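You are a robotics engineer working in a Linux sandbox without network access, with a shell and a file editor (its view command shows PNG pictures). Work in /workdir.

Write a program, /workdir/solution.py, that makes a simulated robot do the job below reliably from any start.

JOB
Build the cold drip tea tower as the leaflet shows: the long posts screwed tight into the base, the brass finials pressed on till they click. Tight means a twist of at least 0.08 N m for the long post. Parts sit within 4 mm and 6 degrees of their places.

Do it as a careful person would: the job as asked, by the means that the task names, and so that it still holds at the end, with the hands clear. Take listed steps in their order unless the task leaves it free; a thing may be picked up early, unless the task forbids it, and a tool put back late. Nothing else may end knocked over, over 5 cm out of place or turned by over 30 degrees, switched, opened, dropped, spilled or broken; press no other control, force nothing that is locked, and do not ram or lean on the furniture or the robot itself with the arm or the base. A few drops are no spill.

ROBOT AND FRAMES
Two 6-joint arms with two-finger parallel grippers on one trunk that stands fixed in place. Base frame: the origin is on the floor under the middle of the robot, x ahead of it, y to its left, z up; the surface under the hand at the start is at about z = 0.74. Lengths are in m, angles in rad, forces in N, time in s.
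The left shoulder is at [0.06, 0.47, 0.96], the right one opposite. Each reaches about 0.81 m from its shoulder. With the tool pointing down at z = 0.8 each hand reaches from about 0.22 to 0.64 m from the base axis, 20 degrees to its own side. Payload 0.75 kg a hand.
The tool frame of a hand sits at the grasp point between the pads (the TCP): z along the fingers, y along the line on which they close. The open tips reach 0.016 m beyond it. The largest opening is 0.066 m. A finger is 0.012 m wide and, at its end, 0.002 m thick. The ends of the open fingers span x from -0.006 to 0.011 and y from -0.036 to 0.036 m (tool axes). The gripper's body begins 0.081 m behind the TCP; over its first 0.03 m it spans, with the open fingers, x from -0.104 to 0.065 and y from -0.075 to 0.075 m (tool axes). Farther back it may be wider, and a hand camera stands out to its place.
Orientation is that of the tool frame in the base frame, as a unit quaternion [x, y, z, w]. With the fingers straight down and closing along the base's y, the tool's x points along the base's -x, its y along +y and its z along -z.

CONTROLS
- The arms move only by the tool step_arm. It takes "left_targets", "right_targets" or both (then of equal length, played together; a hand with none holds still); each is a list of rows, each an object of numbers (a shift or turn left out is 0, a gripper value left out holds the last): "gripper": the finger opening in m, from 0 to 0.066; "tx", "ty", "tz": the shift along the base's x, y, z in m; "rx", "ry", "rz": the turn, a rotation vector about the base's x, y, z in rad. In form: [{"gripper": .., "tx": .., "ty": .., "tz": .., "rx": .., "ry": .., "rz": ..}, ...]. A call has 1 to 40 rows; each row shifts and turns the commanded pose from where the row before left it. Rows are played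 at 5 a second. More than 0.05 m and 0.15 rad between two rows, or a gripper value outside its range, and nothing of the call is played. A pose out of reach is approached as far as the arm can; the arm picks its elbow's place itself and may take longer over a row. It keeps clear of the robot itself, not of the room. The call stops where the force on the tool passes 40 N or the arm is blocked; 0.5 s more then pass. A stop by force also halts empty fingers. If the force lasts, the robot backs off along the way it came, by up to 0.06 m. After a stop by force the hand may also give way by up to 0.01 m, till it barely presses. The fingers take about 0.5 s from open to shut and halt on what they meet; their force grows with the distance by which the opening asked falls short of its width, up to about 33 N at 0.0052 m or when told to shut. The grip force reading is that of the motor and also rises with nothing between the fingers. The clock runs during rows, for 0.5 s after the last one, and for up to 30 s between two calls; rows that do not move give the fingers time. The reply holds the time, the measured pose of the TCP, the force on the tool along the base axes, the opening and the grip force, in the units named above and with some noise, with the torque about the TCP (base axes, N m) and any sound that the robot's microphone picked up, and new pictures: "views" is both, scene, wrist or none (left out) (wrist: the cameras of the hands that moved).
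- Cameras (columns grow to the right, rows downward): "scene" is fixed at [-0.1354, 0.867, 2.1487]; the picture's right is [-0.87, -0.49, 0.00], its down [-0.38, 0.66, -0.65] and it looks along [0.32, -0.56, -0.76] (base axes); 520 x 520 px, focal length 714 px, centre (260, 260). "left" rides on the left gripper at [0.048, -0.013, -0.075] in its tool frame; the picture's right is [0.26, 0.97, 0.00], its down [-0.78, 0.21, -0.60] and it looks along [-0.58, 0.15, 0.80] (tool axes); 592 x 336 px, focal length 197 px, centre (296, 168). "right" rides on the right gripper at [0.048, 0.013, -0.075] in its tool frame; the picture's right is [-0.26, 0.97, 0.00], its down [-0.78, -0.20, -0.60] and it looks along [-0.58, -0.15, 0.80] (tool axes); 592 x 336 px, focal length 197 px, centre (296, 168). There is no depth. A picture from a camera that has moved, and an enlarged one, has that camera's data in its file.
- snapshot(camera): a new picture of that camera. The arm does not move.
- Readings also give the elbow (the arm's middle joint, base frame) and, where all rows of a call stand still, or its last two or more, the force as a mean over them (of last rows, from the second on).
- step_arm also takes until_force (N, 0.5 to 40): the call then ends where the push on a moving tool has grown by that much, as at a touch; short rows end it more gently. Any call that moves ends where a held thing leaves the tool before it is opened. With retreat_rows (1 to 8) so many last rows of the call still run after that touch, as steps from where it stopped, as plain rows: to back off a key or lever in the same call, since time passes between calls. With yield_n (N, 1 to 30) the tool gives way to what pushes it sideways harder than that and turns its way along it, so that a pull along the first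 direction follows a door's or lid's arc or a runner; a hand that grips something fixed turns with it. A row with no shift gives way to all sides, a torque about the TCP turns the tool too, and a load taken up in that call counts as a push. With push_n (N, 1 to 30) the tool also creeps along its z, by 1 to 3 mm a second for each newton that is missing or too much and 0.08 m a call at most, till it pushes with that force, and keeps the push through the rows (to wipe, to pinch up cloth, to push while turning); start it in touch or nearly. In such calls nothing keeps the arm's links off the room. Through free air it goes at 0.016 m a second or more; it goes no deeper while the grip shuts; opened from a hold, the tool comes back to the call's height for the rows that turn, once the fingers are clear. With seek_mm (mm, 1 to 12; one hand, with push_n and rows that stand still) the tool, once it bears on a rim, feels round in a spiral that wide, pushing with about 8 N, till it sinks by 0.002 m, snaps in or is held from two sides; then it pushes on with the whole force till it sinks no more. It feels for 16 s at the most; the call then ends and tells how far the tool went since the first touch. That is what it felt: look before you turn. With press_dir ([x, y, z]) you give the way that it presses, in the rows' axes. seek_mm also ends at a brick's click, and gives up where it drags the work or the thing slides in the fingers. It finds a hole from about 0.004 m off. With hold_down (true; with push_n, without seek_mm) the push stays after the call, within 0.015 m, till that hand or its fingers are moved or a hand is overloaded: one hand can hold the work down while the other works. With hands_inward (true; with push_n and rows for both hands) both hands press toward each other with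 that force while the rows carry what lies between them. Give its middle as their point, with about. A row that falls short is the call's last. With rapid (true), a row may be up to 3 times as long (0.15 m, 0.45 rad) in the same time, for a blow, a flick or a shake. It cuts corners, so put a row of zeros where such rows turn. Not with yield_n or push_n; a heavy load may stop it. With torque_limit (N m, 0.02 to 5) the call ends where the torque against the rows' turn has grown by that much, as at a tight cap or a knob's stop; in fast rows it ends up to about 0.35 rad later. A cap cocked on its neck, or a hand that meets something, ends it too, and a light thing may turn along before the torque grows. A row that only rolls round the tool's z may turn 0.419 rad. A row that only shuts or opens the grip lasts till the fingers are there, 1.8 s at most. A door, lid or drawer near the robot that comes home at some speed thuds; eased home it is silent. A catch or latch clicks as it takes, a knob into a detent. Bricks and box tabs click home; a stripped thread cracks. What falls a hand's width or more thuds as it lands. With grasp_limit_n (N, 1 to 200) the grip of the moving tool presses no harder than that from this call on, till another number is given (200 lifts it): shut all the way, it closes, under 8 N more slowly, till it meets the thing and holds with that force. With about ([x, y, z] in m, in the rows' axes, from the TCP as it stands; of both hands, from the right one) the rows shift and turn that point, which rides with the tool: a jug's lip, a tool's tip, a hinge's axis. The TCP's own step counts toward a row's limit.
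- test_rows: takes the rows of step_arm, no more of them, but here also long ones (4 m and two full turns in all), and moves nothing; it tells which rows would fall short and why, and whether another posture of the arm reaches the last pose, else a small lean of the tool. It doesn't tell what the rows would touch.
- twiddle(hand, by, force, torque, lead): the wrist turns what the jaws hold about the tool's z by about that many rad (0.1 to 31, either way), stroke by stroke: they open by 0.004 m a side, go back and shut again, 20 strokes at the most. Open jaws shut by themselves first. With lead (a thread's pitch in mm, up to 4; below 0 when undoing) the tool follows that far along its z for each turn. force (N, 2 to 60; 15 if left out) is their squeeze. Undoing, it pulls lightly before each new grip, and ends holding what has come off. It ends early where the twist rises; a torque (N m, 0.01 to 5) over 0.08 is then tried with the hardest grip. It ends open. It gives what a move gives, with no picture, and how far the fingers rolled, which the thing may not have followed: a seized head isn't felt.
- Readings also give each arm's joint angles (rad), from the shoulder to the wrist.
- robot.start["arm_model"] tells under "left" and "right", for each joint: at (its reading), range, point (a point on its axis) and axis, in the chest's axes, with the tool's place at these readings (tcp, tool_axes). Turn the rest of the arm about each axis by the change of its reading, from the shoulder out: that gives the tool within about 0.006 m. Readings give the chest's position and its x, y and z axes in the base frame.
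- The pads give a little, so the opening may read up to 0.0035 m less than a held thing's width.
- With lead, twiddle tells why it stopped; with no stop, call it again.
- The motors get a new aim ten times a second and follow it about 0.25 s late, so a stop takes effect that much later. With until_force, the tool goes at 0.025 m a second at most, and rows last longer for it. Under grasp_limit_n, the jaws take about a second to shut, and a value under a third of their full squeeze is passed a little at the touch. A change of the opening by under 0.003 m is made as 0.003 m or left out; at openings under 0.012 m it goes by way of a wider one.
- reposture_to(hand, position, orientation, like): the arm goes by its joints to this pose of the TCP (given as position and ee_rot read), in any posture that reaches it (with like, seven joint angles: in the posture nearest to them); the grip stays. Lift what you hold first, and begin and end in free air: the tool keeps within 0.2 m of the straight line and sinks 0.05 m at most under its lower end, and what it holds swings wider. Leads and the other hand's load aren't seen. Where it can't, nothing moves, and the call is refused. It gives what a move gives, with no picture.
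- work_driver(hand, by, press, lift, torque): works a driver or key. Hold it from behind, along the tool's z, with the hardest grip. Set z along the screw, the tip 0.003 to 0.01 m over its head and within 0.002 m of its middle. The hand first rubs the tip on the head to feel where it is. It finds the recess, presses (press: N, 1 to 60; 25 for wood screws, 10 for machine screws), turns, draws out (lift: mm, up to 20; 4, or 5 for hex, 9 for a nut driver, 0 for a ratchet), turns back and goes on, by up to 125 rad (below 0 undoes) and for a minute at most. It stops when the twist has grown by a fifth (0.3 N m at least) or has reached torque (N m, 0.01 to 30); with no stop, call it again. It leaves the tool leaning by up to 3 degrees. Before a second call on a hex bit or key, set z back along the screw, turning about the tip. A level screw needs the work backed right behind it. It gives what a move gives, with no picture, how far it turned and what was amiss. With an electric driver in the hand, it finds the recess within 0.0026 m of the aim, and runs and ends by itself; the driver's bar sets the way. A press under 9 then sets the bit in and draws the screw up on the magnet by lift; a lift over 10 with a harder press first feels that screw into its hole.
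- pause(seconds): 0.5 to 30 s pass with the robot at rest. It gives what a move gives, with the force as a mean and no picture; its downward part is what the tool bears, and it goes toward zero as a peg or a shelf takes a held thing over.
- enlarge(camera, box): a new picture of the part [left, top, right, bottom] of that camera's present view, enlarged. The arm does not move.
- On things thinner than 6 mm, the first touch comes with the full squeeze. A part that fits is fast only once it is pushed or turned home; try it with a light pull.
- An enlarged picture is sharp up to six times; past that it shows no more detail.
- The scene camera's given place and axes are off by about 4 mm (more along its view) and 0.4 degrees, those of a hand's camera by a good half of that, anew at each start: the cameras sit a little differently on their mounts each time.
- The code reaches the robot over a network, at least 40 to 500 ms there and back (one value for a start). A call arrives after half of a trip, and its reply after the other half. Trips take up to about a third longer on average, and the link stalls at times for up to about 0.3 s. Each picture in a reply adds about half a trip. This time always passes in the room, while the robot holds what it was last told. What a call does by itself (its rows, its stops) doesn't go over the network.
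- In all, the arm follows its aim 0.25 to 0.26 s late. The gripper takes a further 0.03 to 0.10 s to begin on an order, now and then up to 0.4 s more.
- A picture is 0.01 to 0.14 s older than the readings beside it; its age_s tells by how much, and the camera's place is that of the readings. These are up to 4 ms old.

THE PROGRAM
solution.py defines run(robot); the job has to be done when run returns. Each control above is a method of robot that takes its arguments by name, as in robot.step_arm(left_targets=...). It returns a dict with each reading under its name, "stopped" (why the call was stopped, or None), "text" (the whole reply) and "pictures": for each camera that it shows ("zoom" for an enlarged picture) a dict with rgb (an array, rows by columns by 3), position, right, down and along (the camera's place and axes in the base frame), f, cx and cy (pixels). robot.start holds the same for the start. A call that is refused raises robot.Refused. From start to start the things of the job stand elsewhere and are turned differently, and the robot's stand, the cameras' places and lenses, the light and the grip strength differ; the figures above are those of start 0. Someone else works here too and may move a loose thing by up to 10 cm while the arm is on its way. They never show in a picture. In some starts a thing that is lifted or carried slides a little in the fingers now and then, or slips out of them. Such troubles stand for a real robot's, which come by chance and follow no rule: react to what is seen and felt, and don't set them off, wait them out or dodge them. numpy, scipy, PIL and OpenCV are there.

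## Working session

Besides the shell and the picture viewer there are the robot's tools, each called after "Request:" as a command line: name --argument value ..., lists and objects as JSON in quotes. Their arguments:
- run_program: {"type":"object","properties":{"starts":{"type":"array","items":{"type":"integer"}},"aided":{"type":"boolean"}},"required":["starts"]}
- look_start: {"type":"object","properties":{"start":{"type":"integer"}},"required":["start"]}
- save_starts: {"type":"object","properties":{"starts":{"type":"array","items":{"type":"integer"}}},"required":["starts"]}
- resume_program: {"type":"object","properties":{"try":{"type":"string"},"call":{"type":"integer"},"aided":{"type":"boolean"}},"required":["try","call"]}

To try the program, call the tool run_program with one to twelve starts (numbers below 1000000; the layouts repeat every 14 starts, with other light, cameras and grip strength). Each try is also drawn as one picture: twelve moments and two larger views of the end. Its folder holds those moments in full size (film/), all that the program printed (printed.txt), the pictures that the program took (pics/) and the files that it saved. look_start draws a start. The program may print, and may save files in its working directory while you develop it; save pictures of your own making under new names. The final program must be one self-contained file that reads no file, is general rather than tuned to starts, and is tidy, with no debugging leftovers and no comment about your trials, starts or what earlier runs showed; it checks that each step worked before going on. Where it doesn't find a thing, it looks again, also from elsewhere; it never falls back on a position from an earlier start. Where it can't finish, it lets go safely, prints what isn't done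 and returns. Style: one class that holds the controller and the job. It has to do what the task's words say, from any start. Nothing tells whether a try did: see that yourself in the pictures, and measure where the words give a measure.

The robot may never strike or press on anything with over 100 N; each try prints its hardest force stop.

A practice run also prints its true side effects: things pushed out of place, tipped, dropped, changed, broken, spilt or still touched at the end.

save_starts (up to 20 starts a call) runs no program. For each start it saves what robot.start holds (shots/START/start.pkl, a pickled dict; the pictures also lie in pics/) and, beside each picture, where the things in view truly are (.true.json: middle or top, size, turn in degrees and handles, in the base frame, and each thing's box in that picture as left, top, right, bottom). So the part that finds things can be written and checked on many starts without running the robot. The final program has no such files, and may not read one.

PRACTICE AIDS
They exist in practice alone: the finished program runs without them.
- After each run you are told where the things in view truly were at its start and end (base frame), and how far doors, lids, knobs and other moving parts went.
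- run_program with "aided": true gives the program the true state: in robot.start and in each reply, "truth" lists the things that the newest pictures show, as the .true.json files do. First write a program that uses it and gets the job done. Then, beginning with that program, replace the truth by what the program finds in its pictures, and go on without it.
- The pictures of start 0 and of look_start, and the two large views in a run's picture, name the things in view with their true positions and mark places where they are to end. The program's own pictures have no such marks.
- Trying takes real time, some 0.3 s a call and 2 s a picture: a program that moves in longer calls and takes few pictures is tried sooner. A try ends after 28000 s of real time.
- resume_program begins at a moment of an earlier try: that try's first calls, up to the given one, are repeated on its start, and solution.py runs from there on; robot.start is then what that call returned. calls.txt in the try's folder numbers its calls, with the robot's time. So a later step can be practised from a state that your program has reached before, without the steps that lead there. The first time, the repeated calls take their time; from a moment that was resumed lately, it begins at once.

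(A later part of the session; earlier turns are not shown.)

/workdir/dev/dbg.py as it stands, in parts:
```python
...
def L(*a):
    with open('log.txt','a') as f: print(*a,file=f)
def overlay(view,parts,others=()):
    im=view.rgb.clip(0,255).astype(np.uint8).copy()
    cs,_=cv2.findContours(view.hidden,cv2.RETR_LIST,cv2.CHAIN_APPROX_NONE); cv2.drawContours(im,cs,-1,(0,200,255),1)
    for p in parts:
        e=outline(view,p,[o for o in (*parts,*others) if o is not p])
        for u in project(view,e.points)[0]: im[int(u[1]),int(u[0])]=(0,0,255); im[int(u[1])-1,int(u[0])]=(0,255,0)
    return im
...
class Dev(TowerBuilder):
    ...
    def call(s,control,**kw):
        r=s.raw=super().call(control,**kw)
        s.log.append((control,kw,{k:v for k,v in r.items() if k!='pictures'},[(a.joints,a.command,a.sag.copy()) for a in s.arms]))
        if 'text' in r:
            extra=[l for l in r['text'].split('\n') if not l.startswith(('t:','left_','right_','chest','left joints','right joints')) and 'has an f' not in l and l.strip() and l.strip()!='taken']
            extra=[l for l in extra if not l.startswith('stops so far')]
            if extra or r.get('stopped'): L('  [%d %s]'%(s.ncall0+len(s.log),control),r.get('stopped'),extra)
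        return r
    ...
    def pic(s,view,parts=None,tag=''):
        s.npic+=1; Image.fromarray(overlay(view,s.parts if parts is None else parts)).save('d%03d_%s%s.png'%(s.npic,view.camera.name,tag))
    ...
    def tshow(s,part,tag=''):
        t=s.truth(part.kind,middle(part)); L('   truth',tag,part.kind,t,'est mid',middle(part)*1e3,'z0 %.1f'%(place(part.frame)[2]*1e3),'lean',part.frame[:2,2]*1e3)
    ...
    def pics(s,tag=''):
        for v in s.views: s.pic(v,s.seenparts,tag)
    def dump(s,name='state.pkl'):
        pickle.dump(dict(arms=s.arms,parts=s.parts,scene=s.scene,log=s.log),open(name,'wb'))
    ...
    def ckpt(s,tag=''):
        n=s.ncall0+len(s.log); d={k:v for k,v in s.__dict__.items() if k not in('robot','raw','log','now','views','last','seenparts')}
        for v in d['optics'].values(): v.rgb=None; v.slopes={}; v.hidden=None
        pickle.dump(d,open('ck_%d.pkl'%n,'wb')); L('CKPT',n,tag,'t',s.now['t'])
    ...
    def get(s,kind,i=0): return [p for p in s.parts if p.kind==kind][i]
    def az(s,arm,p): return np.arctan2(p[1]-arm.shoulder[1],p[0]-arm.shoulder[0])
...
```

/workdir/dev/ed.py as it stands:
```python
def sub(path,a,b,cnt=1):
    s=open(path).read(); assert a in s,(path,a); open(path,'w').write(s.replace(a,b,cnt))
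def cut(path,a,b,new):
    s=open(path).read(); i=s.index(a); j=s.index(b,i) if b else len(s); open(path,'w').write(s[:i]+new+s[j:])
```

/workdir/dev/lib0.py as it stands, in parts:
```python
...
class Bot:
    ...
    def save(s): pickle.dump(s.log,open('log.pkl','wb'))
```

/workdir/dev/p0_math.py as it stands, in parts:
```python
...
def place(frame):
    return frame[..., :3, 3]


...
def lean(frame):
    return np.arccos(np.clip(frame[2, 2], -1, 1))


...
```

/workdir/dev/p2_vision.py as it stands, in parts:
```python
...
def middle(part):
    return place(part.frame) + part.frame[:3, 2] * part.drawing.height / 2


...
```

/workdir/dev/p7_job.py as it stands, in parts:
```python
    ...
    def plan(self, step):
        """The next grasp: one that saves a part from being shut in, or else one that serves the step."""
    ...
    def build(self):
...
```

```bash
cd /workdir/dev; cat p6_carry.py
```

```text
    # ------------------------------------------------------------ taking

    def locate(self, views, part, reach):
        """Finds a resting part anew within reach of where it was. Tells whether it is there."""
        before, step, others = part.frame, reach / 8, self.around(part)
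        frames = shifted(before, lattice(step, reach, reach, 0))
        part.frame = frames[support_at(views, part, frames, step, others).argmax()]
        tilt = .03 if lean(before) > .05 else .003
        fit(views, [part], [slide([part], pose(landmark(part)), .003, .05, .001, tilt)], others, slack=1.5 * step)
        self.trace(self.right, part, twist_between(before, part.frame))
        if trust(part) < .35:
            part.frame = before
            return False
        return True

    def close_up(self, camera, part):
        size = part.drawing
        return self.shoot(camera, middle(part), max(size.height / 2, size.radius) + .02)

    def seize(self, grasp):
        """Comes at the part along the fingers, looking at it twice, and grips it."""
        arm, part, how = grasp.arm, grasp.part, HANDLING[grasp.part.kind]
        self.travel(arm, inverse(arm, backed(part.frame @ grasp.tool, APPROACH)))
        self.grip(arm, how.opening)
        for reach, back in ((.008, .028), (.004, .013)):
            if not self.locate([self.close_up(self.camera_of(arm), part)], part, reach) and back > .02:
                part.lost = not part.seated
                raise Setback(f"the {part.kind} is not where it was")
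            goal = backed(part.frame @ grasp.tool, back)
            if back > .02:
                self.glide(arm, goal)
            self.settle(arm, place(goal), .002)
        self.settle(arm, place(part.frame @ grasp.tool), .001, tries=3)
        self.trace(arm, part, twist_between(arm.frame, part.frame @ grasp.tool))
        self.grip(arm, 0, grasp_limit_n=how.squeeze)
        if abs(arm.width - how.width) > .007:
            part.lost = not part.seated
            raise Setback(f"the {part.kind} is not between the fingers")
        arm.held, arm.hold, arm.grasp = part, np.linalg.inv(arm.frame) @ part.frame, grasp

    def take(self, grasp):
        arm, part = grasp.arm, grasp.part
        self.seize(grasp)
        if part.kind == "shelf" and place(part.frame)[2] < self.board[2] + .03:
            self.fixtures.append(new_part("stand", pose(self.surface(place(part.frame)))))
        self.nudge(arm, place(arm.frame), LIFT * UP, step=.007)

    def let_go(self, arm):
        """Opens the fingers and draws them back along themselves."""
        part, arm.held = arm.held, None
        self.grip(arm, HANDLING[part.kind].opening)
        self.nudge(arm, place(arm.frame), -APPROACH * arm.frame[:3, 2], step=.008)

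    # ------------------------------------------------------------ putting

    def tower(self):
        return [part for part in self.parts if part.seated]

    def seat_of(self, step, above=0.0):
        """The frame where the step's part belongs, as the tower now stands."""
        base = self.base.frame
        frame = pose(place(base) * [1, 1, 0] + (self.board[2] + step.height + above) * UP, about(2, yaw(base)))
        frame = shifted(frame, frame[:3, :3] @ step.offset)
        below = [earlier.part for earlier in self.steps if earlier.height < step.height and earlier.part]
        pins = np.array([top(part) for part in below if part.kind.endswith("post")][-3:])
        rings = [earlier.part for earlier in self.steps if earlier.kind in ("shelf", "globe") and earlier.part and earlier is not step]
        if step.kind in ("short post", "finial") and len(pins) == 3:
            frame[:2, 3] = pins[norm(pins - place(frame)).argmin(), :2]
        elif step.kind == "shelf" and len(pins) == 3:
            centre = pins[:, :2].mean(0)
            spokes = (pins[:, :2] - centre) @ [1, 1j] * np.exp(-1j * yaw(base))
            frame = pose(np.r_[centre, frame[2, 3]], about(2, yaw(base) + np.angle((spokes ** 3).sum()) / 3))
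        elif step.kind in ("glass", "globe", "lid") and rings:
            frame[:2, 3] = top(rings[-1])[:2]
        return frame

    def observe(self, cameras, centre, half, motions, subjects, search=None):
        """Measures the subjects and the tower against each other in new pictures of these cameras."""
        views = [self.shoot(camera, centre, half + .02 * (k == 0)) for k, camera in enumerate(cameras)]
        tower = self.tower()
        if search:
            search(views)
        motions = motions + [slide(tower, self.base.frame, .001, .01)] + [wobble(part, .00015, .0015) for part in tower]
        motions += [wobble(camera, .0015, .005) for camera in cameras[1:]]
        near = [part for part in tower if gap_to(part, centre[None], 0.0)[0] < half + .03 and not any(part is s for s in subjects)]
        fit(views, subjects + near, motions, self.parts, slack=.004)
        return views

    def observe_held(self, arm, centre, half, watcher, search=False):
        """Measures where the held part is, against the tower and in the hand."""
        part, cameras = arm.held, [self.camera_of(hand) for hand in (arm, watcher) if hand]
        own, before = cameras[0], cameras[0].frame
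        motions = [motion([own, part], arm.frame, *[.0012] * 3, *[.003] * 3), wobble(own, .0001, .0005),
                   motion([part], arm.frame, *IN_HAND)]
        self.observe(cameras, centre, half, motions, [part], search and (lambda views: self.search_in_hand(arm, views)))
        arm.hold = np.linalg.inv(own.frame @ np.linalg.inv(before) @ arm.frame) @ part.frame

    def search_in_hand(self, arm, views):
        """Searches how far the part has slid and swung between the fingers."""
        part, across = arm.held, arm.frame[:3, 1]
        trials = lattice(.002, .018, .008, .012)
        along = part.frame[:3, 2]
        shifts = np.outer(trials[:, 0], along) + np.outer(trials[:, 1], np.cross(along, across))
        frames = pose(place(arm.frame) + shifts, turn(np.outer(trials[:, 2] / .05, across))) @ shifted(part.frame, -place(arm.frame))
        part.frame = frames[(support_at(views, part, frames, .002, self.around(part)) - 3 * norm(trials)).argmax()]

    def miss(self, part, seat):
        """The twist that takes the part to the seat; only a shelf's turn about its axis matters."""
        twist = np.r_[place(seat) - place(part.frame), np.cross(part.frame[:3, 2], seat[:3, 2])]
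        if part.kind == "shelf":
            twist[5] = wrap(3 * (yaw(seat) - yaw(part.frame))) / 3
        return twist

    def steer(self, arm, twist):
        """Moves the held part by this twist. The big joints jerk when they reverse, so on a short way down
        the wrist alone corrects sideways, as long as that leaves the part nearly square."""
        part = arm.frame @ arm.hold
        slopes = jacobian(arm, arm.joints + misreading(arm, arm.joints), place(part) - arm.errors[6:9])
        modes = np.c_[np.linalg.solve(slopes, np.eye(6)[2]), np.eye(6)[:, 3:]]
        weights = np.array([1, 1, 1, .015, .015, .06 if arm.held.kind == "shelf" else .01])
        move = modes @ np.linalg.lstsq(weights[:, None] * (slopes @ modes), weights * twist, rcond=None)[0]
        rest = twist - slopes @ move
        if -.015 < twist[2] < 0 and norm(rest[:2]) < .0005 and askew(arm.held, rest) < SQUARE:
            self.follow(arm, np.linspace(arm.joints, arm.joints + move, 3)[1:])
        else:
            self.glide(arm, nudged(part, twist) @ np.linalg.inv(arm.hold), step=.007)

    def push(self, arm, force, frame=None):
        """Bears straight down with that force, by leading each soft joint as far as it will give."""
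        q = arm.joints if frame is None else inverse(arm, frame)
        give = -force * jacobian(arm, q, place(arm.held.frame))[2] / STIFFNESS
        self.send(arm, np.linspace(arm.command, q - arm.sag + give + arm.play * np.tanh(give / arm.play), 4)[1:])

    def bring(self, grasp, step):
        """Carries the part over its seat and posts the other hand to watch. Returns the watcher, if there is one."""
        arm, how, other = grasp.arm, HANDLING[step.kind], self.other(grasp.arm)
        seat = self.seat_of(step)
        tool = seat @ grasp.spin @ np.linalg.inv(arm.hold)
        self.travel(arm, inverse(arm, shifted(tool, how.rise * UP)))
        poses = [shifted(tool, step.entry * UP), tool, backed(tool, APPROACH)]
        mouth = place(seat) + (step.entry + .004) * UP
        if step.kind == "shelf":
            points = mouth + HOLES @ seat[:3, :3].T - .01 * UP
        else:
            points = mouth + np.outer([0, .5, .9], UP) * min(arm.held.drawing.height, .13 if step.kind in GLASSWARE else .05)
        across = np.arctan2(tool[1, 1], tool[0, 1])
        return other if self.look_from(other, points, .22, .4, across, inverse(arm, np.array(poses))) else None

    def focus(self, step, above):
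        """The centre and half size of what to look at when the part is that high above its seat."""
        size = DRAWINGS[step.kind]
        half = max(size.radius + .01, min(size.height * .7, .06 if size.opaque else .09), .03)
        return place(self.seat_of(step, above + min(size.height / 2, half - .02))), half

    def aim(self, arm, step, watcher):
        """Lowers the held part look by look till it hovers squarely just over its seat. Returns its miss of the mouth."""
        part, unseen = arm.held, 0
        for looks in range(14):
            above = place(part.frame)[2] - place(self.seat_of(step))[2]
            centre, half = self.focus(step, above)
            self.observe_held(arm, centre, half + .015 * (looks == 0), watcher, search=looks == 0 or part.match < .5)
            miss = self.miss(part, self.seat_of(step, step.entry))
            self.trace(arm, part, miss)
            if trust(part) < .35:
                unseen += 1
                if unseen == 3:
                    break
                continue
            gap, leeway = -miss[2], 1 + looks / 10
            if gap < .007 and norm(miss[:2]) < .001 * leeway and askew(part, miss) < SQUARE * leeway:
                return miss
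            miss[2] += .018 if gap > .025 else max(gap - .006, .0045) if gap > .007 else .002 if gap > .004 else .013
            self.steer(arm, miss)
        raise Setback(f"the {part.kind} can't be aimed at its place")

    def sink(self, arm, step, miss):
        """Lowers the aimed part into its seat. Returns how far it stays above it."""
        floor = place(arm.frame @ arm.hold)[2] + miss[2] - step.entry

        def left():
            self.trace(arm, arm.held, np.array([place(arm.held.frame)[2] - floor]))
            return place(arm.held.frame)[2] - floor

        self.steer(arm, miss - min(step.entry + .002, .006) * np.eye(6)[2])
        if left() > step.entry - .0025:
            self.push(arm, 3)
        if left() < step.entry - .002:
            if left() > .001:
                self.nudge(arm, place(arm.held.frame), -(left() + .002) * UP, step=.003, learn=False)
            for force in (3, 7):
                if left() > .0015 and step.kind != "finial":
                    self.push(arm, force)
        return left()

    def put(self, arm, step):
        """Sets the held part into its seat. Returns the hand that watched, if one did."""
        watcher = self.bring(arm.grasp, step)
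        for _ in range(4):
            left = self.sink(arm, step, self.aim(arm, step, watcher))
            if left < (step.entry - .002 if step.kind == "finial" else .002):
                return watcher
            self.nudge(arm, place(arm.frame), (step.entry + .014 - left) * UP)
        raise Setback(f"the {step.kind} does not go in")

    def confirm(self, step, hands):
        """Measures where the released part has come to rest. Returns its miss, or None if it is not there."""
        part, cameras = step.part, [self.camera_of(hand) for hand in hands if hand]
        motions = [wobble(cameras[0], .0012, .003), motion([part], pose(middle(part)), .001, .001, .002, .02, .02, .02)]
        self.observe(cameras, *self.focus(step, 0), motions, [part])
        miss = self.miss(part, self.seat_of(step))
        self.trace(hands[0], part, miss)
        return miss if trust(part) > .3 else None

    def set_down(self, arm, goal):
        """Sets the held part down at that frame."""
        part = arm.held
        self.travel(arm, inverse(arm, shifted(goal, LIFT * UP) @ np.linalg.inv(arm.hold)))
        self.observe_held(arm, middle(part), part.drawing.height / 2 + .02, None, search=True)
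        self.steer(arm, self.miss(part, shifted(goal, .012 * UP)))
        self.nudge(arm, place(part.frame), (place(goal)[2] - place(part.frame)[2] - .002) * UP, step=.003, learn=False)
        self.let_go(arm)
        part.frame = pose(np.r_[place(part.frame)[:2], place(goal)[2]], goal[:3, :3])

    # ------------------------------------------------------------ pressing and screwing

    def press(self, arm):
        """Pushes the held finial straight down, harder and harder, till it clicks. Tells whether it did."""
        start, drift, clicks = arm.frame, np.zeros(3), self.clicks
        for force in (5, 10, 15, 20, 24, 28, 32):
            drift += .7 * (place(arm.frame) - place(start)) * [1, 1, 0]
            self.push(arm, force, shifted(start, (place(arm.frame) - place(start)) * UP - drift))
            self.trace(arm, arm.held, np.r_[force / 1e3, twist_between(start, arm.frame)])
            if self.clicks > clicks:
                break
        self.push(arm, 0, shifted(start, (place(arm.frame) - place(start)) * UP))
        return self.clicks > clicks

    def screw(self, step):
        """Turns the standing post in, stroke by stroke. The light grip slips once it is tight, which spares the thread.

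        The base is loose and follows the hand, so each stroke begins where the post is and ends where it belongs.
        """
        part, how = step.part, HANDLING[step.kind]
        way = self.choose_turning(part)
        arm, home = way.arm, place(shifted(self.home, self.home[:3, :3] @ step.offset))

        def hand_at(angles):
            return pose(place(part.frame), about(2, angles)) @ way.tool

        def turns(start, end):
            return np.linspace(start, end, int(abs(end - start) / .135) + 2)[1:]

        def measure():
            camera = self.camera_of(arm)
            motions = [wobble(camera, .0002, .001), slide(self.tower(), self.base.frame, .002, .02, .001),
                       motion([part], part.frame, 0, 0, .001, .003, .003, 0)]
            self.observe([camera], place(part.frame) + .01 * UP, .07, motions, [part])
            return place(part.frame)[2] - place(self.base.frame)[2] - step.height + THREAD.length

        if self.arm_gaps(arm, *self.bulk(arm, inverse(arm, hand_at(turns(0, way.sweep))))).min() < .04:
            self.park(self.other(arm))
        self.travel(arm, inverse(arm, backed(hand_at(way.entry), APPROACH)))
        measure()
        self.glide(arm, hand_at(way.entry), opening=how.opening)
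        at, turned, seated_at = way.entry, 0, np.inf
        while turned < min(seated_at + 3.5, 40):
            if at < way.sweep:
                self.follow(arm, inverse(arm, hand_at(turns(at, way.sweep))), opening=how.opening, wait=2)
            self.resync(arm, inverse(arm, hand_at(way.sweep)))
            gap = measure()
            self.trace(arm, part, np.r_[turned / 1e3, gap, self.now[arm.name + "_torque"][2], twist_between(self.home, self.base.frame)[[0, 1, 5]]])
            if gap < .0004:
                seated_at = min(seated_at, turned)
            self.settle(arm, place(hand_at(way.sweep)), .0015, tries=1)
            across, angles = arm.frame[:3, 1], turns(0, -way.sweep)
            axis = place(part.frame) + across * (across @ (place(arm.frame) - place(hand_at(way.sweep))))
            hold = np.linalg.inv(pose(axis)) @ arm.frame
            end = axis + np.clip(home - axis, -.003, .003) * [1, 1, 0] - min(max(gap, 0), THREAD.pitch * way.sweep / 2 / np.pi) * UP
            path = pose(axis + np.outer(angles / angles[-1], end - axis), about(2, angles)) @ hold
            self.follow(arm, inverse(arm, path), learn=False, opening=0, wait=1, grasp_limit_n=12)
            if abs(arm.width - how.width) > .005:
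                raise Setback("the post is not between the fingers")
            self.trace(arm, part, np.r_[place(arm.frame) - place(path[-1]), self.now[arm.name + "_torque"][2]])
            shift = (place(arm.frame @ np.linalg.inv(hold)) - place(part.frame)) * [1, 1, 0]
            for thing in self.tower():
                thing.frame = shifted(thing.frame, shift)
            at, turned = 0, turned + way.sweep
        self.follow(arm, inverse(arm, hand_at(turns(0, way.entry))), opening=how.opening, wait=2)
        self.nudge(arm, place(arm.frame), -APPROACH * arm.frame[:3, 2], step=.008)
        measure()
        if turned < seated_at:
            raise Setback("the post does not screw in")
        step.done = True
```

```bash
cd /workdir/dev; cat p8_survey.py dbg.py offline.py t_grasp.py t_why.py mkp.sh ed.py
```

```text
    # ------------------------------------------------------------ finding things

    def overview(self):
        """The scene camera's picture at twice its size."""
        width, height = self.optics["scene"].size // 2
        tiles = [[self.call("enlarge", camera="scene", box=[int(x), int(y), int(x + width), int(y + height)])["pictures"]["zoom"]
                  for x in (0, width)] for y in (0, height)]
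        view = make_view({**tiles[0][0], "rgb": np.vstack([np.hstack([tile["rgb"] for tile in row]) for row in tiles])}, self.scene)
        self.mask_robot(view)
        return view

    def around(self, part):
        return [other for other in self.parts + self.fixtures if other is not part and other.frame is not None]

    def surface(self, points):
        """The points brought down onto the board or, beside it, onto the table."""
        beside = (np.abs(points - self.board)[..., :2] > BOARD[:2]).any(-1)
        return points * [1, 1, 0] + (self.board[2] - BOARD[2] * beside)[..., None] * UP

    def refine(self, views, part, tilt):
        """Fits a roughly placed part, which may tilt that far, to the views. Tells how well they bear it out."""
        views, others = best_views(views, part, 5), self.around(part)
        pivot, rise = pose(landmark(part)), .006 if len(views) > 1 else .0001
        if part.kind in ("base", "shelf"):
            fit(views, [part], [slide([part], pivot, .003, 0, rise)], others, slack=.004)
            frames = swung(part.frame, place(part.frame), np.arange(-1.05, 1.05, .05))
            part.frame = frames[support_at(views, part, frames, .002, others).argmax()]
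        for slack in (.006, .003) if tilt else (.004,):
            fit(views, [part], [slide([part], pivot, .003, .03 + tilt, rise, tilt)], others, slack)
        return trust(part)

    def settle_on(self, views, part, frames):
        """Refines the part from each of these frames and keeps the best, rather upright than tilted. Returns its merit."""
        trials = [(frame, 0) for frame in frames if not lean(frame)] + [(frame, .1) for frame in frames if len(views) > 1]
        results = []
        for part.frame, tilt in trials:
            merit = self.refine(views, part, tilt) - .8 * tilt
            clashes = any(overlap(part, other) for other in self.parts if not other.lost and other is not part)
            results.append((merit - clashes, part.frame))
        merit, part.frame = max(results, key=lambda result: result[0])
        return merit

    def tumble(self, views, part):
        """The frames, of all directions near the part's place, that the views bear out best."""
        views, others, size = best_views(views, part, 4), self.around(part), part.drawing
        centre, trials = landmark(part), []
        for tilt in np.linspace(0, np.pi, 11):
            for azimuth in np.linspace(0, 2 * np.pi, int(18 * np.sin(tilt)) + 1, endpoint=False):
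                part.frame = resting(size, self.surface(centre), tilt, azimuth)
                part.frame = shifted(part.frame, (centre - landmark(part)) * [1, 1, 0])
                frames = shifted(part.frame, lattice(.003, .012, .012, .003))
                support = support_at(views, part, frames, .003, others)
                trials.append((support.max() + (not tilt), frames[support.argmax()]))
        return [frame for _, frame in sorted(trials, key=lambda trial: -trial[0])[:7]]

    def candidates(self, kind, views, half, tilt, count):
        """The likeliest places of such a part, resting with that tilt, that near the board's middle."""
        probe, step = new_part(kind), .004
        size, others = probe.drawing, [other for other in self.around(probe) if not other.lost]
        spots = self.surface(self.board + lattice(step, *half, 0))
        for other in self.parts:
            if not other.lost:
                spots = spots[gap_to(other, spots + size.radius * UP, .5 * min(size.radius, size.height)) > 0]
        trials = [resting(size, spots + (0 if tilt else RAISED.get(kind, 0)) * UP, tilt, azimuth)
                  for azimuth in (np.arange(0, 2 * np.pi, 4 * step / size.height) if tilt else [0])]
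        support, found = np.array([scan(views, probe, frames, step, others) for frames in trials]), []
        for _ in range(count):
            trial, spot = np.unravel_index(support.argmax(), support.shape)
            support[:, norm(spots - spots[spot]) < 1.5 * size.radius] = 0
            found.append(new_part(kind, trials[trial][spot]))
        return found

    def lost(self, kind=None):
        return [part for part in self.parts if part.lost and kind in (None, part.kind)]

    def accept(self, views, probe, frames):
        """Takes the probe's place for a lost part of its kind, if the views bear it out."""
        if self.lost(probe.kind) and self.settle_on(views, probe, frames) > FOUND[probe.kind in GLASSWARE]:
            part = min(self.lost(probe.kind), key=lambda part: 1 if part.frame is None else norm(middle(part) - middle(probe)))
            part.frame, part.lost = probe.frame, False

    def find(self, kind, views, half=FIELD):
        """Searches the views for the lost parts of that kind, as they usually stand."""
        if self.lost(kind):
            probes = self.candidates(kind, views, half, 0, len(self.lost(kind)) + 3)
            for probe in sorted(probes, key=lambda probe: -self.settle_on(views, Record(**vars(probe)), [probe.frame])):
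                self.accept(views, probe, [probe.frame])

    def find_fallen(self, kind, views):
        """Searches the views for lost parts that lie in any way, and takes a close look at what may be one."""
        probes = [probe for tilt in (0, np.pi / 2) for probe in self.candidates(kind, views, FIELD, tilt, 4)]
        merits = [self.settle_on(views, probe, [probe.frame] + self.tumble(views, probe)) for probe in probes]
        seen = []
        for k in np.argsort(merits)[::-1]:
            probe = probes[k]
            if self.lost(kind) and merits[k] > .3 and len(seen) < 3 and all(norm(middle(probe) - spot) > .02 for spot in seen):
                seen.append(middle(probe))
                close = self.inspect(probe)
                self.accept(close, probe, [probe.frame] + self.tumble(close, probe))

    def inspect(self, part):
        """Close views of the part from several sides."""
        arm = min((arm for arm in self.arms if not arm.held), key=lambda arm: norm(arm.shoulder - middle(part)))
        views = [self.close_up(self.scene, part)]
        for elevation, azimuth in ((1.2, None), (.6, 0), (.6, np.pi / 2)):
            if self.look_from(arm, middle(part), .2, elevation, azimuth, [self.other(arm).joints], room=.04):
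                views.append(self.close_up(self.camera_of(arm), part))
        return views

    def search(self, views):
        """Looks over the table from more and more places, till no part is lost."""
        spots = [self.board + [x, y, 0] for x in (-.1, .12) for y in (-.38, -.19, 0, .19, .38)]
        while True:
            for kind in KIT:
                if len(views) > 1:
                    self.find(kind, views)
                if len(spots) in (0, 6) and self.lost(kind):
                    self.find_fallen(kind, views)
            if not self.lost() or not spots:
                break
            spot = spots.pop(int(np.argmin([self.promise(spot, views) for spot in spots])))
            for arm in sorted(self.arms, key=lambda arm: norm(arm.shoulder - spot))[:1 + (abs(spot[1]) < .2)]:
                if not arm.held and self.look_from(arm, spot, .28, 1.15, None, [self.other(arm).joints], room=.05):
                    views.append(self.shoot(self.camera_of(arm)))
        self.leaflet = max([self.leaflet] + [middle(part)[0] + part.drawing.radius - self.board[0]
                                             for part in self.parts if not part.lost])

    def check_scene(self):
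        """Looks whether the loose parts are still in their places, and searches for those that are not."""
        view = self.shoot(self.scene, self.board, BOARD[1] + .03)
        for part in self.parts:
            if not part.seated and not part.lost:
                edges = outline(view, part, hiders(view, part, self.around(part)))
                if len(edges.points) > 30:
                    part.lost = support_at([view], part, shifted(part.frame, lattice(.002, .002, .002, 0)), .002, self.around(part)).max() < .15
        if self.lost():
            for arm in self.arms:
                self.park(arm, ASIDE)
            self.search([self.overview()])

    def promise(self, spot, views):
        """Low for a spot near where a lost part was last, or one that no view shows from near."""
        places = [middle(part) for part in self.lost() if part.frame is not None]
        if places:
            return norm(np.array(places) - spot).min()
        return sum(in_sight(view, spot) / norm(place(view.camera.frame) - spot) ** 2 for view in views)

    # ------------------------------------------------------------ calibrating

    def calibrate(self, views, parts, motions, slack, afresh=False):
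        """Sharpens the arms' error models by fitting the parts' outlines to these views, or makes them afresh."""
        cameras = [view.camera for view in views if view.camera is not self.scene]
        arms = [arm for arm in self.arms if any(camera.arm is arm for camera in cameras)]
        doubts = [ARM_DOUBT if afresh else arm.doubt for arm in arms]
        errors = [[(camera, camera_slopes(arm, camera.joints) @ doubt) for camera in cameras if camera.arm is arm]
                  for arm, doubt in zip(arms, doubts)]
        for camera in cameras:
            camera.frame = camera_frame(camera.arm, camera.joints)
        gone = np.ravel([afresh * arm.errors / np.diag(ARM_DOUBT) for arm in arms])
        motions = errors + motions + [wobble(camera, .0005, .0015) for camera in cameras]
        amounts, covariance = fit(views, parts, motions, self.parts, slack, gone)
        for k, (arm, doubt) in enumerate(zip(arms, doubts)):
            own = slice(k * len(ARM_DOUBT), (k + 1) * len(ARM_DOUBT))
            arm.errors, arm.doubt = arm.errors + doubt @ amounts[own], doubt @ np.linalg.cholesky(covariance[own, own])
        self.take_in(self.now)

    def adjust(self, views, slack):
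        """Fits the arms, the scene camera and all found parts to each other."""
        parts = [part for part in self.parts if not part.lost]
        motions = [wobble(self.scene, .006, .008), slide(parts, self.base.frame, .01, .01, 0, 0)]
        motions += [slide([part], part.frame, .005, .03, .0002 if part is self.base else .002) for part in parts]
        self.calibrate(views, parts, motions, slack, afresh=True)
        self.board = place(self.base.frame) * [1, 1, 0] + self.board * UP

    def sight(self, view):
        """Takes one picture of a hand's camera into its arm's error model, if it shows the found parts."""
        camera, arm, parts = view.camera, view.camera.arm, [part for part in self.parts if not part.lost]
        before = arm.errors, arm.doubt
        guess = camera.frame = camera_frame(arm, camera.joints)
        slopes = camera_slopes(arm, camera.joints) @ arm.doubt
        half = np.clip(2.5 * norm(slopes[3:]).max(), .03, .14)
        swivel([view], parts, half, half / 7)
        spread = slopes @ slopes.T + np.diag(np.repeat([.004, .01], 3)) ** 2
        arm.errors = arm.errors + arm.doubt @ slopes.T @ np.linalg.solve(spread, twist_between(guess, camera.frame))
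        self.calibrate([view], parts, [wobble(camera, .001, .003)], .012)
        seen = sum(part.seen for part in parts)
        if seen > 60 and sum(part.seen * part.match for part in parts) > .5 * seen:
            return True
        arm.errors, arm.doubt = before
        return False

    def tour(self, arm):
        """Takes pictures of the board from high postures that bring out the arm's errors."""
        toward, views = np.arctan2(*(self.board - arm.shoulder)[1::-1]), []
        for reach, height, off, tilt, swing, roll in TOUR:
            azimuth = toward + arm.side * off
            spot = arm.shoulder * [1, 1, 0] + reach * heading(azimuth) + height * UP
            self.move(arm, [inverse(arm, pose(spot, tool_axes(azimuth + swing, tilt, roll)))])
            views.append(self.shoot(self.camera_of(arm)))
        self.move(arm, [PARKED * [arm.side, 1, 1, 1, 1, 1]])
        return views

    def prepare(self):
        """Finds the base, calibrates the arms and the cameras, and finds all parts."""
        for arm in self.arms:
            self.resync(arm, arm.joints)
        for posture in (ASIDE, PARKED, ASIDE):
            for arm in self.arms:
                self.move(arm, np.array([PARKED, posture]) * [arm.side, 1, 1, 1, 1, 1])
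            overview = self.overview()
            self.find("base", [overview], half=(.2, .4))
            if not self.base.lost:
                break
        else:
            raise Setback("the base is not to be seen")
        self.board = place(self.base.frame) * [1, 1, 0] + self.board * UP
        self.find("shelf", [overview])
        self.register([overview] + [view for arm in self.arms for view in self.tour(arm)])

    def register(self, pictures):
        views = pictures[:1]
        for _ in range(2):
            views += [view for view in pictures if not any(view is known for known in views) and self.sight(view)]
            self.adjust(views, .008)
        if min(sum(view.camera.name == name for view in views) for name in HANDS) < 4:
            raise Setback("the hands' cameras do not make out the base")
        for part in self.parts[:3]:
            if not part.lost:
                self.refine(views, part, 0)
        for kind in ("shelf", "short post", "long post"):
            self.find(kind, views)
        self.adjust(views, .004)
        for view in pictures[1:]:
            if not any(view is known for known in views):
                view.camera.frame = camera_frame(view.camera.arm, view.camera.joints)
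        self.home = self.base.frame
        posts = [place(part.frame) for part in self.parts if part.kind == "long post" and not part.lost]
        self.fixtures = [new_part("rack", pose(self.surface(a + t * (b - a))))
                         for a in posts for b in posts if norm(a - b) < .08 for t in (-.25, .25)]
        self.search(pictures)
        cups = [cup for cup in self.candidates("cup", pictures, BOARD[:2], 0, 3) if self.refine(pictures, cup, 0) > .45]
        self.fixtures += cups or [new_part("cup", pose(self.surface(place(part.frame))))
                                  for part in self.parts if part.kind == "globe" and not part.lost]

import pickle, time, traceback
from PIL import Image
np.set_printoptions(precision=1,suppress=True,linewidth=200)
def L(*a):
    with open('log.txt','a') as f: print(*a,file=f)
def overlay(view,parts,others=()):
    im=view.rgb.clip(0,255).astype(np.uint8).copy()
    cs,_=cv2.findContours(view.hidden,cv2.RETR_LIST,cv2.CHAIN_APPROX_NONE); cv2.drawContours(im,cs,-1,(0,200,255),1)
    for p in parts:
        e=outline(view,p,[o for o in (*parts,*others) if o is not p])
        for u in project(view,e.points)[0]: im[int(u[1]),int(u[0])]=(0,0,255); im[int(u[1])-1,int(u[0])]=(0,255,0)
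    return im
def mkpart(kind,p,R=np.eye(3),sure=True):
    x=new_part(kind,pose(p,R)); x.seated=kind=="base"; return x
def kit(B):
    B=np.array([B[0],B[1],.75]); P=[mkpart('base',B)]+[mkpart('shelf',B+o) for o in ([-.095,.205,.012],[.085,.305,.012])]
    for y in (-.15,-.22,-.29): P+=[mkpart('long post',B+[.13,y,.007]),mkpart('short post',B+[.035,y,0])]
    return P
KIND={'tea flask':'flask','leaf glass':'glass','water globe':'globe','globe lid':'lid','brass finial':'finial','ring shelf':'shelf','tower base':'base','long post':'long post','short post':'short post'}
ARM0=pickle.load(open('/workdir/shots/0/start.pkl','rb'))['arm_model']
class Dev(TowerBuilder):
    npic=0
    def __init__(s,robot):
        s.log=[]; super().__init__(robot)
    def call(s,control,**kw):
        r=s.raw=super().call(control,**kw)
        s.log.append((control,kw,{k:v for k,v in r.items() if k!='pictures'},[(a.joints,a.command,a.sag.copy()) for a in s.arms]))
        if 'text' in r:
            extra=[l for l in r['text'].split('\n') if not l.startswith(('t:','left_','right_','chest','left joints','right joints')) and 'has an f' not in l and l.strip() and l.strip()!='taken']
            extra=[l for l in extra if not l.startswith('stops so far')]
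            if extra or r.get('stopped'): L('  [%d %s]'%(s.ncall0+len(s.log),control),r.get('stopped'),extra)
        return r
    def show(s,arm,tag='',goal=None):
        e='' if goal is None else twist_between(goal,arm.frame)*1e3
        print('%d t%.0f'%(len(s.log),s.now['t']),tag,place(arm.frame)*1e3,e,'lag',(arm.joints-arm.command)*1e3,'F',arm.force,'w%.1f'%(arm.width*1e3),s.now[arm.name+'_finger_force'])
    def pic(s,view,parts=None,tag=''):
        s.npic+=1; Image.fromarray(overlay(view,s.parts if parts is None else parts)).save('d%03d_%s%s.png'%(s.npic,view.camera.name,tag))
    def shoot(s,*a,**k):
        s.last=super().shoot(*a,**k); return s.last
    def tshow(s,part,tag=''):
        t=s.truth(part.kind,middle(part)); L('   truth',tag,part.kind,t,'est mid',middle(part)*1e3,'z0 %.1f'%(place(part.frame)[2]*1e3),'lean',part.frame[:2,2]*1e3)
    def trace(s,arm,p,m):
        L('   %d t%.0f'%(s.ncall0+len(s.log),s.now['t']),p.kind,p.seen,'%.2f'%p.match,m*1e3,'F',arm.force,'w%.1f'%(arm.width*1e3))
    def observe(s,*a,**k):
        s.views=super().observe(*a,**k); s.seenparts=[Record(**vars(p)) for p in s.parts if p.seated or s.carried(p)]; return s.views
    def pics(s,tag=''):
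        for v in s.views: s.pic(v,s.seenparts,tag)
    def dump(s,name='state.pkl'):
        pickle.dump(dict(arms=s.arms,parts=s.parts,scene=s.scene,log=s.log),open(name,'wb'))
    ncall0=0
    def ckpt(s,tag=''):
        n=s.ncall0+len(s.log); d={k:v for k,v in s.__dict__.items() if k not in('robot','raw','log','now','views','last','seenparts')}
        for v in d['optics'].values(): v.rgb=None; v.slopes={}; v.hidden=None
        pickle.dump(d,open('ck_%d.pkl'%n,'wb')); L('CKPT',n,tag,'t',s.now['t'])
    @classmethod
    def resume(cls,robot,path):
        s=cls.__new__(cls); s.__dict__.update(pickle.load(open(path,'rb'))); s.robot=robot; s.log=[]; s.ncall0=int(path.split('_')[-1][:-4]); s.npic=0
        for a in s.arms:
            if not hasattr(a,'sag'): a.sag=SAG.copy()
            a.play=make_arm(a.name,ARM0[a.name],np.array([0,0,.96])).play
        for p in s.parts+getattr(s,'fixtures',[]):
            p.drawing=DRAWINGS[p.kind]
            if not hasattr(p,'seated'): p.seated=p.kind=='base'
        s.take_in(robot.start if 'left_position' in robot.start else s.call('pause',seconds=.5)); return s
    def truth(s,kind,near=None,cam='scene'):
        T=[t for t in s.call('snapshot',camera=cam)['truth'] if KIND.get(t['name'])==kind]
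        if near is not None: T=sorted(T,key=lambda t:norm(np.array(t['centre'])-near))[:1]
        return [(t['centre'],t['yaw'],t['tilt'],t['foot_top_z']) for t in T]
    def true_parts(s,things):
        for t in things:
            k=KIND.get(t['name'])
            if k in ('flask','glass','globe','lid','finial'):
                c=np.array(t['centre']); p=np.array([c[0],c[1],t['foot_top_z'][0]])
                if not any(o.kind==k and norm(place(o.frame)-p)<.02 for o in s.parts): s.parts.append(mkpart(k,p,sure=False))
    def get(s,kind,i=0): return [p for p in s.parts if p.kind==kind][i]
    def az(s,arm,p): return np.arctan2(p[1]-arm.shoulder[1],p[0]-arm.shoulder[0])
    def at(s,arm,p,tilt,daz=0,roll=0): return pose(p,tool_axes(s.az(arm,p)+daz,tilt,roll))
    def devpark(s,arm): s.swing(arm,[np.array([arm.side*.2,-.75,2.0,0,1.5,0])],.12)
    def devcal(s,arm,B):
        B=np.array([*B,0]); d=unit((B-arm.shoulder)*[1,1,0]); az=s.az(arm,B); S=arm.shoulder*[1,1,0]
        for k,(r,z,da,tilt,daz,roll) in enumerate([(.53,1.03,0,.7,0,2.3),(.42,1.03,-.1,.15,0,0),(.53,1.03,-.25,.7,.2,-2.3),(.5,1.0,.1,.5,.6,.8),(.5,1.0,-.1,.5,-.6,-.8),(.45,1.0,0,.45,0,0)]):
            p=S+r*heading(az+arm.side*-da)+z*UP; q=inverse(arm,s.at(arm,p,tilt,daz,roll))
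            s.swing(arm,[q],.14); v=s.shoot(s.camera_of(arm)); F=v.camera.frame
            ok=s.calibrate(arm,v,.12 if k==0 else .06 if k<4 else 0); n=sum(p.seen for p in s.parts)
            print(arm.name,ok,n,'%.2f'%(sum(p.seen*p.match for p in s.parts)/max(n,1)),twist_between(F,v.camera.frame)*1e3)
    def devworld(s,B):
        s.base=s.parts[0]; s.home=pose([*B,.75]); s.B=np.array([*B,.768]); s.board=np.array([*B,.75]); s.leaflet=.225; s.chance=np.random.default_rng(0)
        s.fixtures=[mkpart('rack',s.board+[.13,y,0]) for y in np.linspace(-.13,-.31,7)]+[mkpart('cup',s.board+[-.085,-.35,0])]
    def devstart(s,B,hands=HANDS):
        s.parts=kit(B); s.devworld(B)
        for arm in s.arms: s.resync(arm)
        for arm in s.arms: s.devpark(arm)
        for arm in s.arms:
            if arm.name in hands: s.devcal(arm,B); s.devpark(arm)
def go(b,n):
    for _ in range(n):
        step=b.todo[0]
        try:
            while True:
                t=time.process_time(); g=b.plan(step); T=g.part.frame@g.tool; final=norm(place(g.goal)-place(b.seat_of(step)))<1e-6
                L('==',step.kind,g.arm.name,'cost %.1f tilt %.2f'%(g.cost,np.arccos(-T[2,2])),'cpu %.1f'%(time.process_time()-t),'t',b.now['t'],'final' if final else place(g.goal))
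                b.take(g)
                if final: break
                b.set_down(g); b.tshow(g.part)
            b.fit_part(g,step)
        except Exception:
            L(traceback.format_exc()[-700:]); print(step.kind,traceback.format_exc()[-200:]); b.pic(b.last,None,'fail'); b.ckpt('fail')
            if hasattr(b,'views'): b.pics('fail')
            return
        b.pics(step.kind.replace(' ','')); b.tshow(g.part); b.tshow(b.base); b.todo.pop(0); b.ckpt(step.kind)
import subprocess,pickle,json,os
if not os.environ.get('NOBUILD'): subprocess.run('cd /workdir/dev; cat p0_math.py p1_shapes.py p2_vision.py p3_ctl.py p[4-8]_*.py dbg.py > /tmp/build_%d.py'%os.getpid(),shell=True,check=True)
exec(compile(open('/tmp/build_%d.py'%os.getpid()).read(),'/tmp/build_%d.py'%os.getpid(),'exec'))
BASES={0:(.435,-.09),10:(.435,-.09),4:(.485,-.09),2:(.485,.01),3:(.485,.01)}; BASES.update({k:(.435,.01) for k in (1,6,11,13)}); BASES.update({k:(.485,.06) for k in (5,7,8,9,12)})
def world(k):
    st=pickle.load(open(f'/workdir/shots/{k}/start.pkl','rb')); b=Dev(Record(start=st)); b.parts=kit(BASES[k]); b.devworld(BASES[k])
    T=pickle.load(open('/workdir/dev/truths.pkl','rb'))[k]; b.true_parts(T)
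    for t in T:
        if t['tilt']>2 and t['name'] in KIND:
            p=min(b.parts,key=lambda p:norm(place(p.frame)[:2]-t['centre'][:2])); az={9:-22,11:180,12:-90,13:0}[k]
            R=about(2,np.radians(az))@about(1,np.radians(t['tilt'])); p.frame=pose(np.array(t['centre'])-R[:,2]*p.drawing.height/2,R)
    b.leaflet=max([b.leaflet]+[middle(p)[0]+p.drawing.radius-b.board[0] for p in b.parts])
    for a in b.arms: a.joints=PARKED*[a.side,1,1,1,1,1]
    return b
exec(open('/workdir/dev/offline.py').read())
import sys
for k in map(int,sys.argv[1:]):
    b=world(k); print('== start',k,place(b.base.frame)*1e3)
    for step in b.steps:
        t=time.process_time()
        if not [p for p in b.parts if p.kind==step.kind and not p.seated]: print(step.kind,'none known'); continue
        out='%-10s'%step.kind; cost=0
        for _ in range(6):
            try: g=b.plan(step)
            except Setback as e: out+=' '+str(e); x=[p for p in b.loose() if p.kind==step.kind][0]; out+=' pick %.1f put %.1f'%(b.site(x,x.frame,LIFT).costs.min(),b.site(x,b.seat_of(step),HANDLING[x.kind].rise).costs.min()); cost=99; break
            x=g.part; cost=max(cost,g.cost); T=x.frame@g.tool; T2=g.goal@g.spin@g.tool
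            out+=' %s %s c%.1f tilt %.2f>%.2f az %.0f>%.0f'%('' if x.kind==step.kind else x.kind,g.arm.name[0],g.cost,np.arccos(-T[2,2]),np.arccos(-T2[2,2]),*[np.degrees(np.arctan2(M[1,2],M[0,2])) for M in (T,T2)])+(' ROLL' if T[2,0]>0 else '')
            if g.final: break
            x.frame=g.goal; out+=' via %s'%(place(g.goal)[:2]*1e3)
        if x.kind=='shelf': b.fixtures.append(new_part("stand", pose(b.surface(place(x.frame)))))
        x.frame=b.seat_of(step); x.seated=True; step.part=x
        if step.kind=='long post' and len(sys.argv)==2:
            w=b.choose_turning(x); out+=' | turn %s c%.1f sweep %.0f tilt %.2f h %.0f'%(w.arm.name[0],w.cost,np.degrees(w.sweep),np.arccos(-w.tool[2,2]),w.tool[2,3]*1e3)
        if cost>3.5 or len(sys.argv)==2: print(out,'cpu %.1f'%(time.process_time()-t))
exec(open('/workdir/dev/offline.py').read())
import sys
def why(b,part,frame,rise,n=3,back=APPROACH):
    how=HANDLING[part.kind]; si=Record(drawing=part.drawing,frame=frame); tools=frame@how.tools.reshape(-1,4,4)
    st=[(backed(tools,k*back),how.opening) for k in (0,.4,1)]+[(shifted(tools,up*UP),how.width) for up in np.arange(rise,0,-.045)]
    for arm in b.arms:
        q=inverse(arm,np.array([f for f,_ in st])); room=margin(arm,q).min(0); al=np.nonzero(room>0)[0]
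        if not len(al): print('   ',arm.name,'unreachable',room.max()); continue
        obs=[o for o in b.parts+b.fixtures if o is not part]; G=[]
        for k,(_,op) in enumerate(st):
            c,r=arm_balls(arm,q[k,al],op); g=[gap_to(o,c,r) for o in obs]+[gap_to(si,c,r) if op==how.opening else 1+0*c[...,0]]
            P,F=b.parts,b.fixtures; b.parts=b.fixtures=[]; g.append(b.room_gaps(c,r)); b.parts,b.fixtures=P,F; G.append(g)
        G=np.array(G); G[...,:FINGER_BALLS]*=2; m=G.min((0,1,3))
        for i in np.argsort(-m)[:n]:
            k,o,ball=np.unravel_index(G[:,:,i].argmin(),G[:,:,i].shape); T=tools[al[i]]
            print('   ',arm.name,'gap %.1f room %.2f tilt %.2f az %.0f%s z%.0f'%(m[i]*1e3,room[al[i]],np.arccos(-T[2,2]),np.degrees(np.arctan2(T[1,2],T[0,2])),' ROLL' if T[2,0]>0 else '',(T[2,3]-frame[2,3])*1e3),'station',k,([x.kind for x in obs]+['self','room'])[o],'ball',ball,(hand_balls(.03,arm.side)[ball]*1e3 if ball<len(hand_balls(.03,1)) else ''))
if __name__=='__main__':
  k=int(sys.argv[1]); kind=sys.argv[2]; b=world(k); x=b.get(kind)
  for i,step in enumerate(b.steps):
    if step.kind==kind and len(sys.argv)>3: print('put'); why(b,x,b.seat_of(step),HANDLING[kind].rise); break
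    if len(sys.argv)==3 and i in (0,1,3,6,9,13): print('before',i,step.kind); why(b,x,x.frame,LIFT,2)
    p=sorted([p for p in b.loose() if p.kind==step.kind],key=lambda p:-p.frame[1,3])[0]; p.frame=b.seat_of(step); p.seated=True; step.part=p
#!/bin/bash
cd /workdir/dev; cat p0_math.py p1_shapes.py p2_vision.py p3_ctl.py $(ls p[4-8]_*.py 2>/dev/null) dbg.py "$@" > ../solution.py; python3 -c "import ast;ast.parse(open('../solution.py').read())"
def sub(path,a,b,cnt=1):
    s=open(path).read(); assert a in s,(path,a); open(path,'w').write(s.replace(a,b,cnt))
def cut(path,a,b,new):
    s=open(path).read(); i=s.index(a); j=s.index(b,i) if b else len(s); open(path,'w').write(s[:i]+new+s[j:])
```

```bash
cd /workdir/dev; python3 - <<'E'
from ed import *
cut('dbg.py','    def az(s,arm,p)','    def devworld','')
cut('dbg.py','    def devstart',None,'''    def plan(s,step):
        t=time.process_time(); g=super().plan(step); T=g.part.frame@g.tool; T2=g.goal@g.spin@g.tool
        L('== plan',step.kind,':',g.part.kind,place(g.part.frame)*1e3,g.arm.name,'cost %.1f tilt %.2f>%.2f'%(g.cost,np.arccos(-T[2,2]),np.arccos(-T2[2,2])),'cpu %.1f'%(time.process_time()-t),'t%.0f'%s.now['t'],'final' if g.final else place(g.goal)*1e3)
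        return g
    def advance(s,step):
        try: super().advance(step)
        except Setback as e:
            L('!! SETBACK',s.ncall0+len(s.log),'t%.0f'%s.now['t'],step.kind,e); s.nset=getattr(s,'nset',0)+1
            s.pic(s.last,[p for p in s.parts if p.frame is not None],'set')
            if hasattr(s,'views') and s.views[-1] is s.last: s.pics('set')
            if s.nset>MAXSET: raise RuntimeError('too many setbacks')
            raise
    def aim(s,arm,step,watcher):
        m=super().aim(arm,step,watcher); s.pics('aim'+step.kind.replace(' ','')); return m
    def confirm(s,step,hands):
        m=super().confirm(step,hands); s.pics('conf'+step.kind.replace(' ','')); return m
    def carry_out(s,step):
        if step.done: return True
        ok=super().carry_out(step)
        if ok: s.tshow(step.part); s.tshow(s.base)
        s.ckpt('%s %s cpu %.0f wall %.0f'%(step.kind,ok,time.process_time(),time.time()-T0)); return ok and not (STOP and STOP(s,step))
    def prepare(s):
        if s.ncall0: return
        super().prepare()
        for p in s.parts+s.fixtures:
            if p.frame is None: L('  lost',p.kind)
            elif p.kind!='rack': L('  ',p.kind,middle(p)*1e3,'lean %.0f'%np.degrees(lean(p.frame)),p.seen,'%.2f'%p.match)
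        s.ckpt('prepared cpu %.0f wall %.0f'%(time.process_time(),time.time()-T0))
T0=time.time(); MAXSET=5; STOP=None
def go(b):
    try: b.build()
    except Exception:
        L(traceback.format_exc()[-1500:]); print(traceback.format_exc()[-150:]); b.ckpt('fail')
    pickle.dump([(c,k,{a:v for a,v in r.items() if a not in('truth','arm_model')},j) for c,k,r,j in b.log],open('calls.pkl','wb'))
''')
sub('dbg.py',"T=[t for t in s.call('snapshot',camera=cam)['truth']","T=[t for t in s.call('snapshot',camera=cam).get('truth',[])")
sub('dbg.py',"Image.fromarray(overlay(view,s.parts if parts is None else parts)).save('d%03d_%s%s.png'%(s.npic,view.camera.name,tag))","Image.fromarray(overlay(view,s.parts if parts is None else parts)).save('d%04d_%03d_%s%s.png'%(s.ncall0+len(s.log),s.npic,view.camera.name,tag))")
sub('dbg.py',"""        for v in d['optics'].values(): v.rgb=None; v.slopes={}; v.hidden=None
""","""        for v in d['optics'].values(): v.rgb=None; v.slopes={}; v.hidden=None
""")
E
cat > e15.py <<'E'
def run(robot): go(Dev(robot))
E
./mkp.sh e15.py; cd ..; ls runs | tail -5; nproc; free -g; sed -n 1,12p runs/023_start14/calls.txt; ls runs/023_start14 runs/023_start14/film
```

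```text
023_start22
023_start23
023_start25
023_start26
023_start27
2
               total        used        free      shared  buff/cache   available
Mem:               3           0           3           0           0           3
Swap:              0           0           0
1 0.8 s reposture_to
2 1.7 s reposture_to
3 7.0 s step_arm
4 11.6 s step_arm
5 11.8 s snapshot
6 12.0 s enlarge
7 12.2 s enlarge
8 12.5 s enlarge
9 12.7 s enlarge
10 12.9 s enlarge
11 13.2 s enlarge
12 13.4 s enlarge
runs/023_start14:
D.pkl
V.pkl
calls.txt
film
film.png
pics
printed.txt
solution.py

runs/023_start14/film:
00_0s.png
01_21s.png
02_45s.png
03_66s.png
04_90s.png
05_112s.png
06_145s.png
07_171s.png
08_200s.png
09_236s.png
10_276s.png
11_324s.png
```

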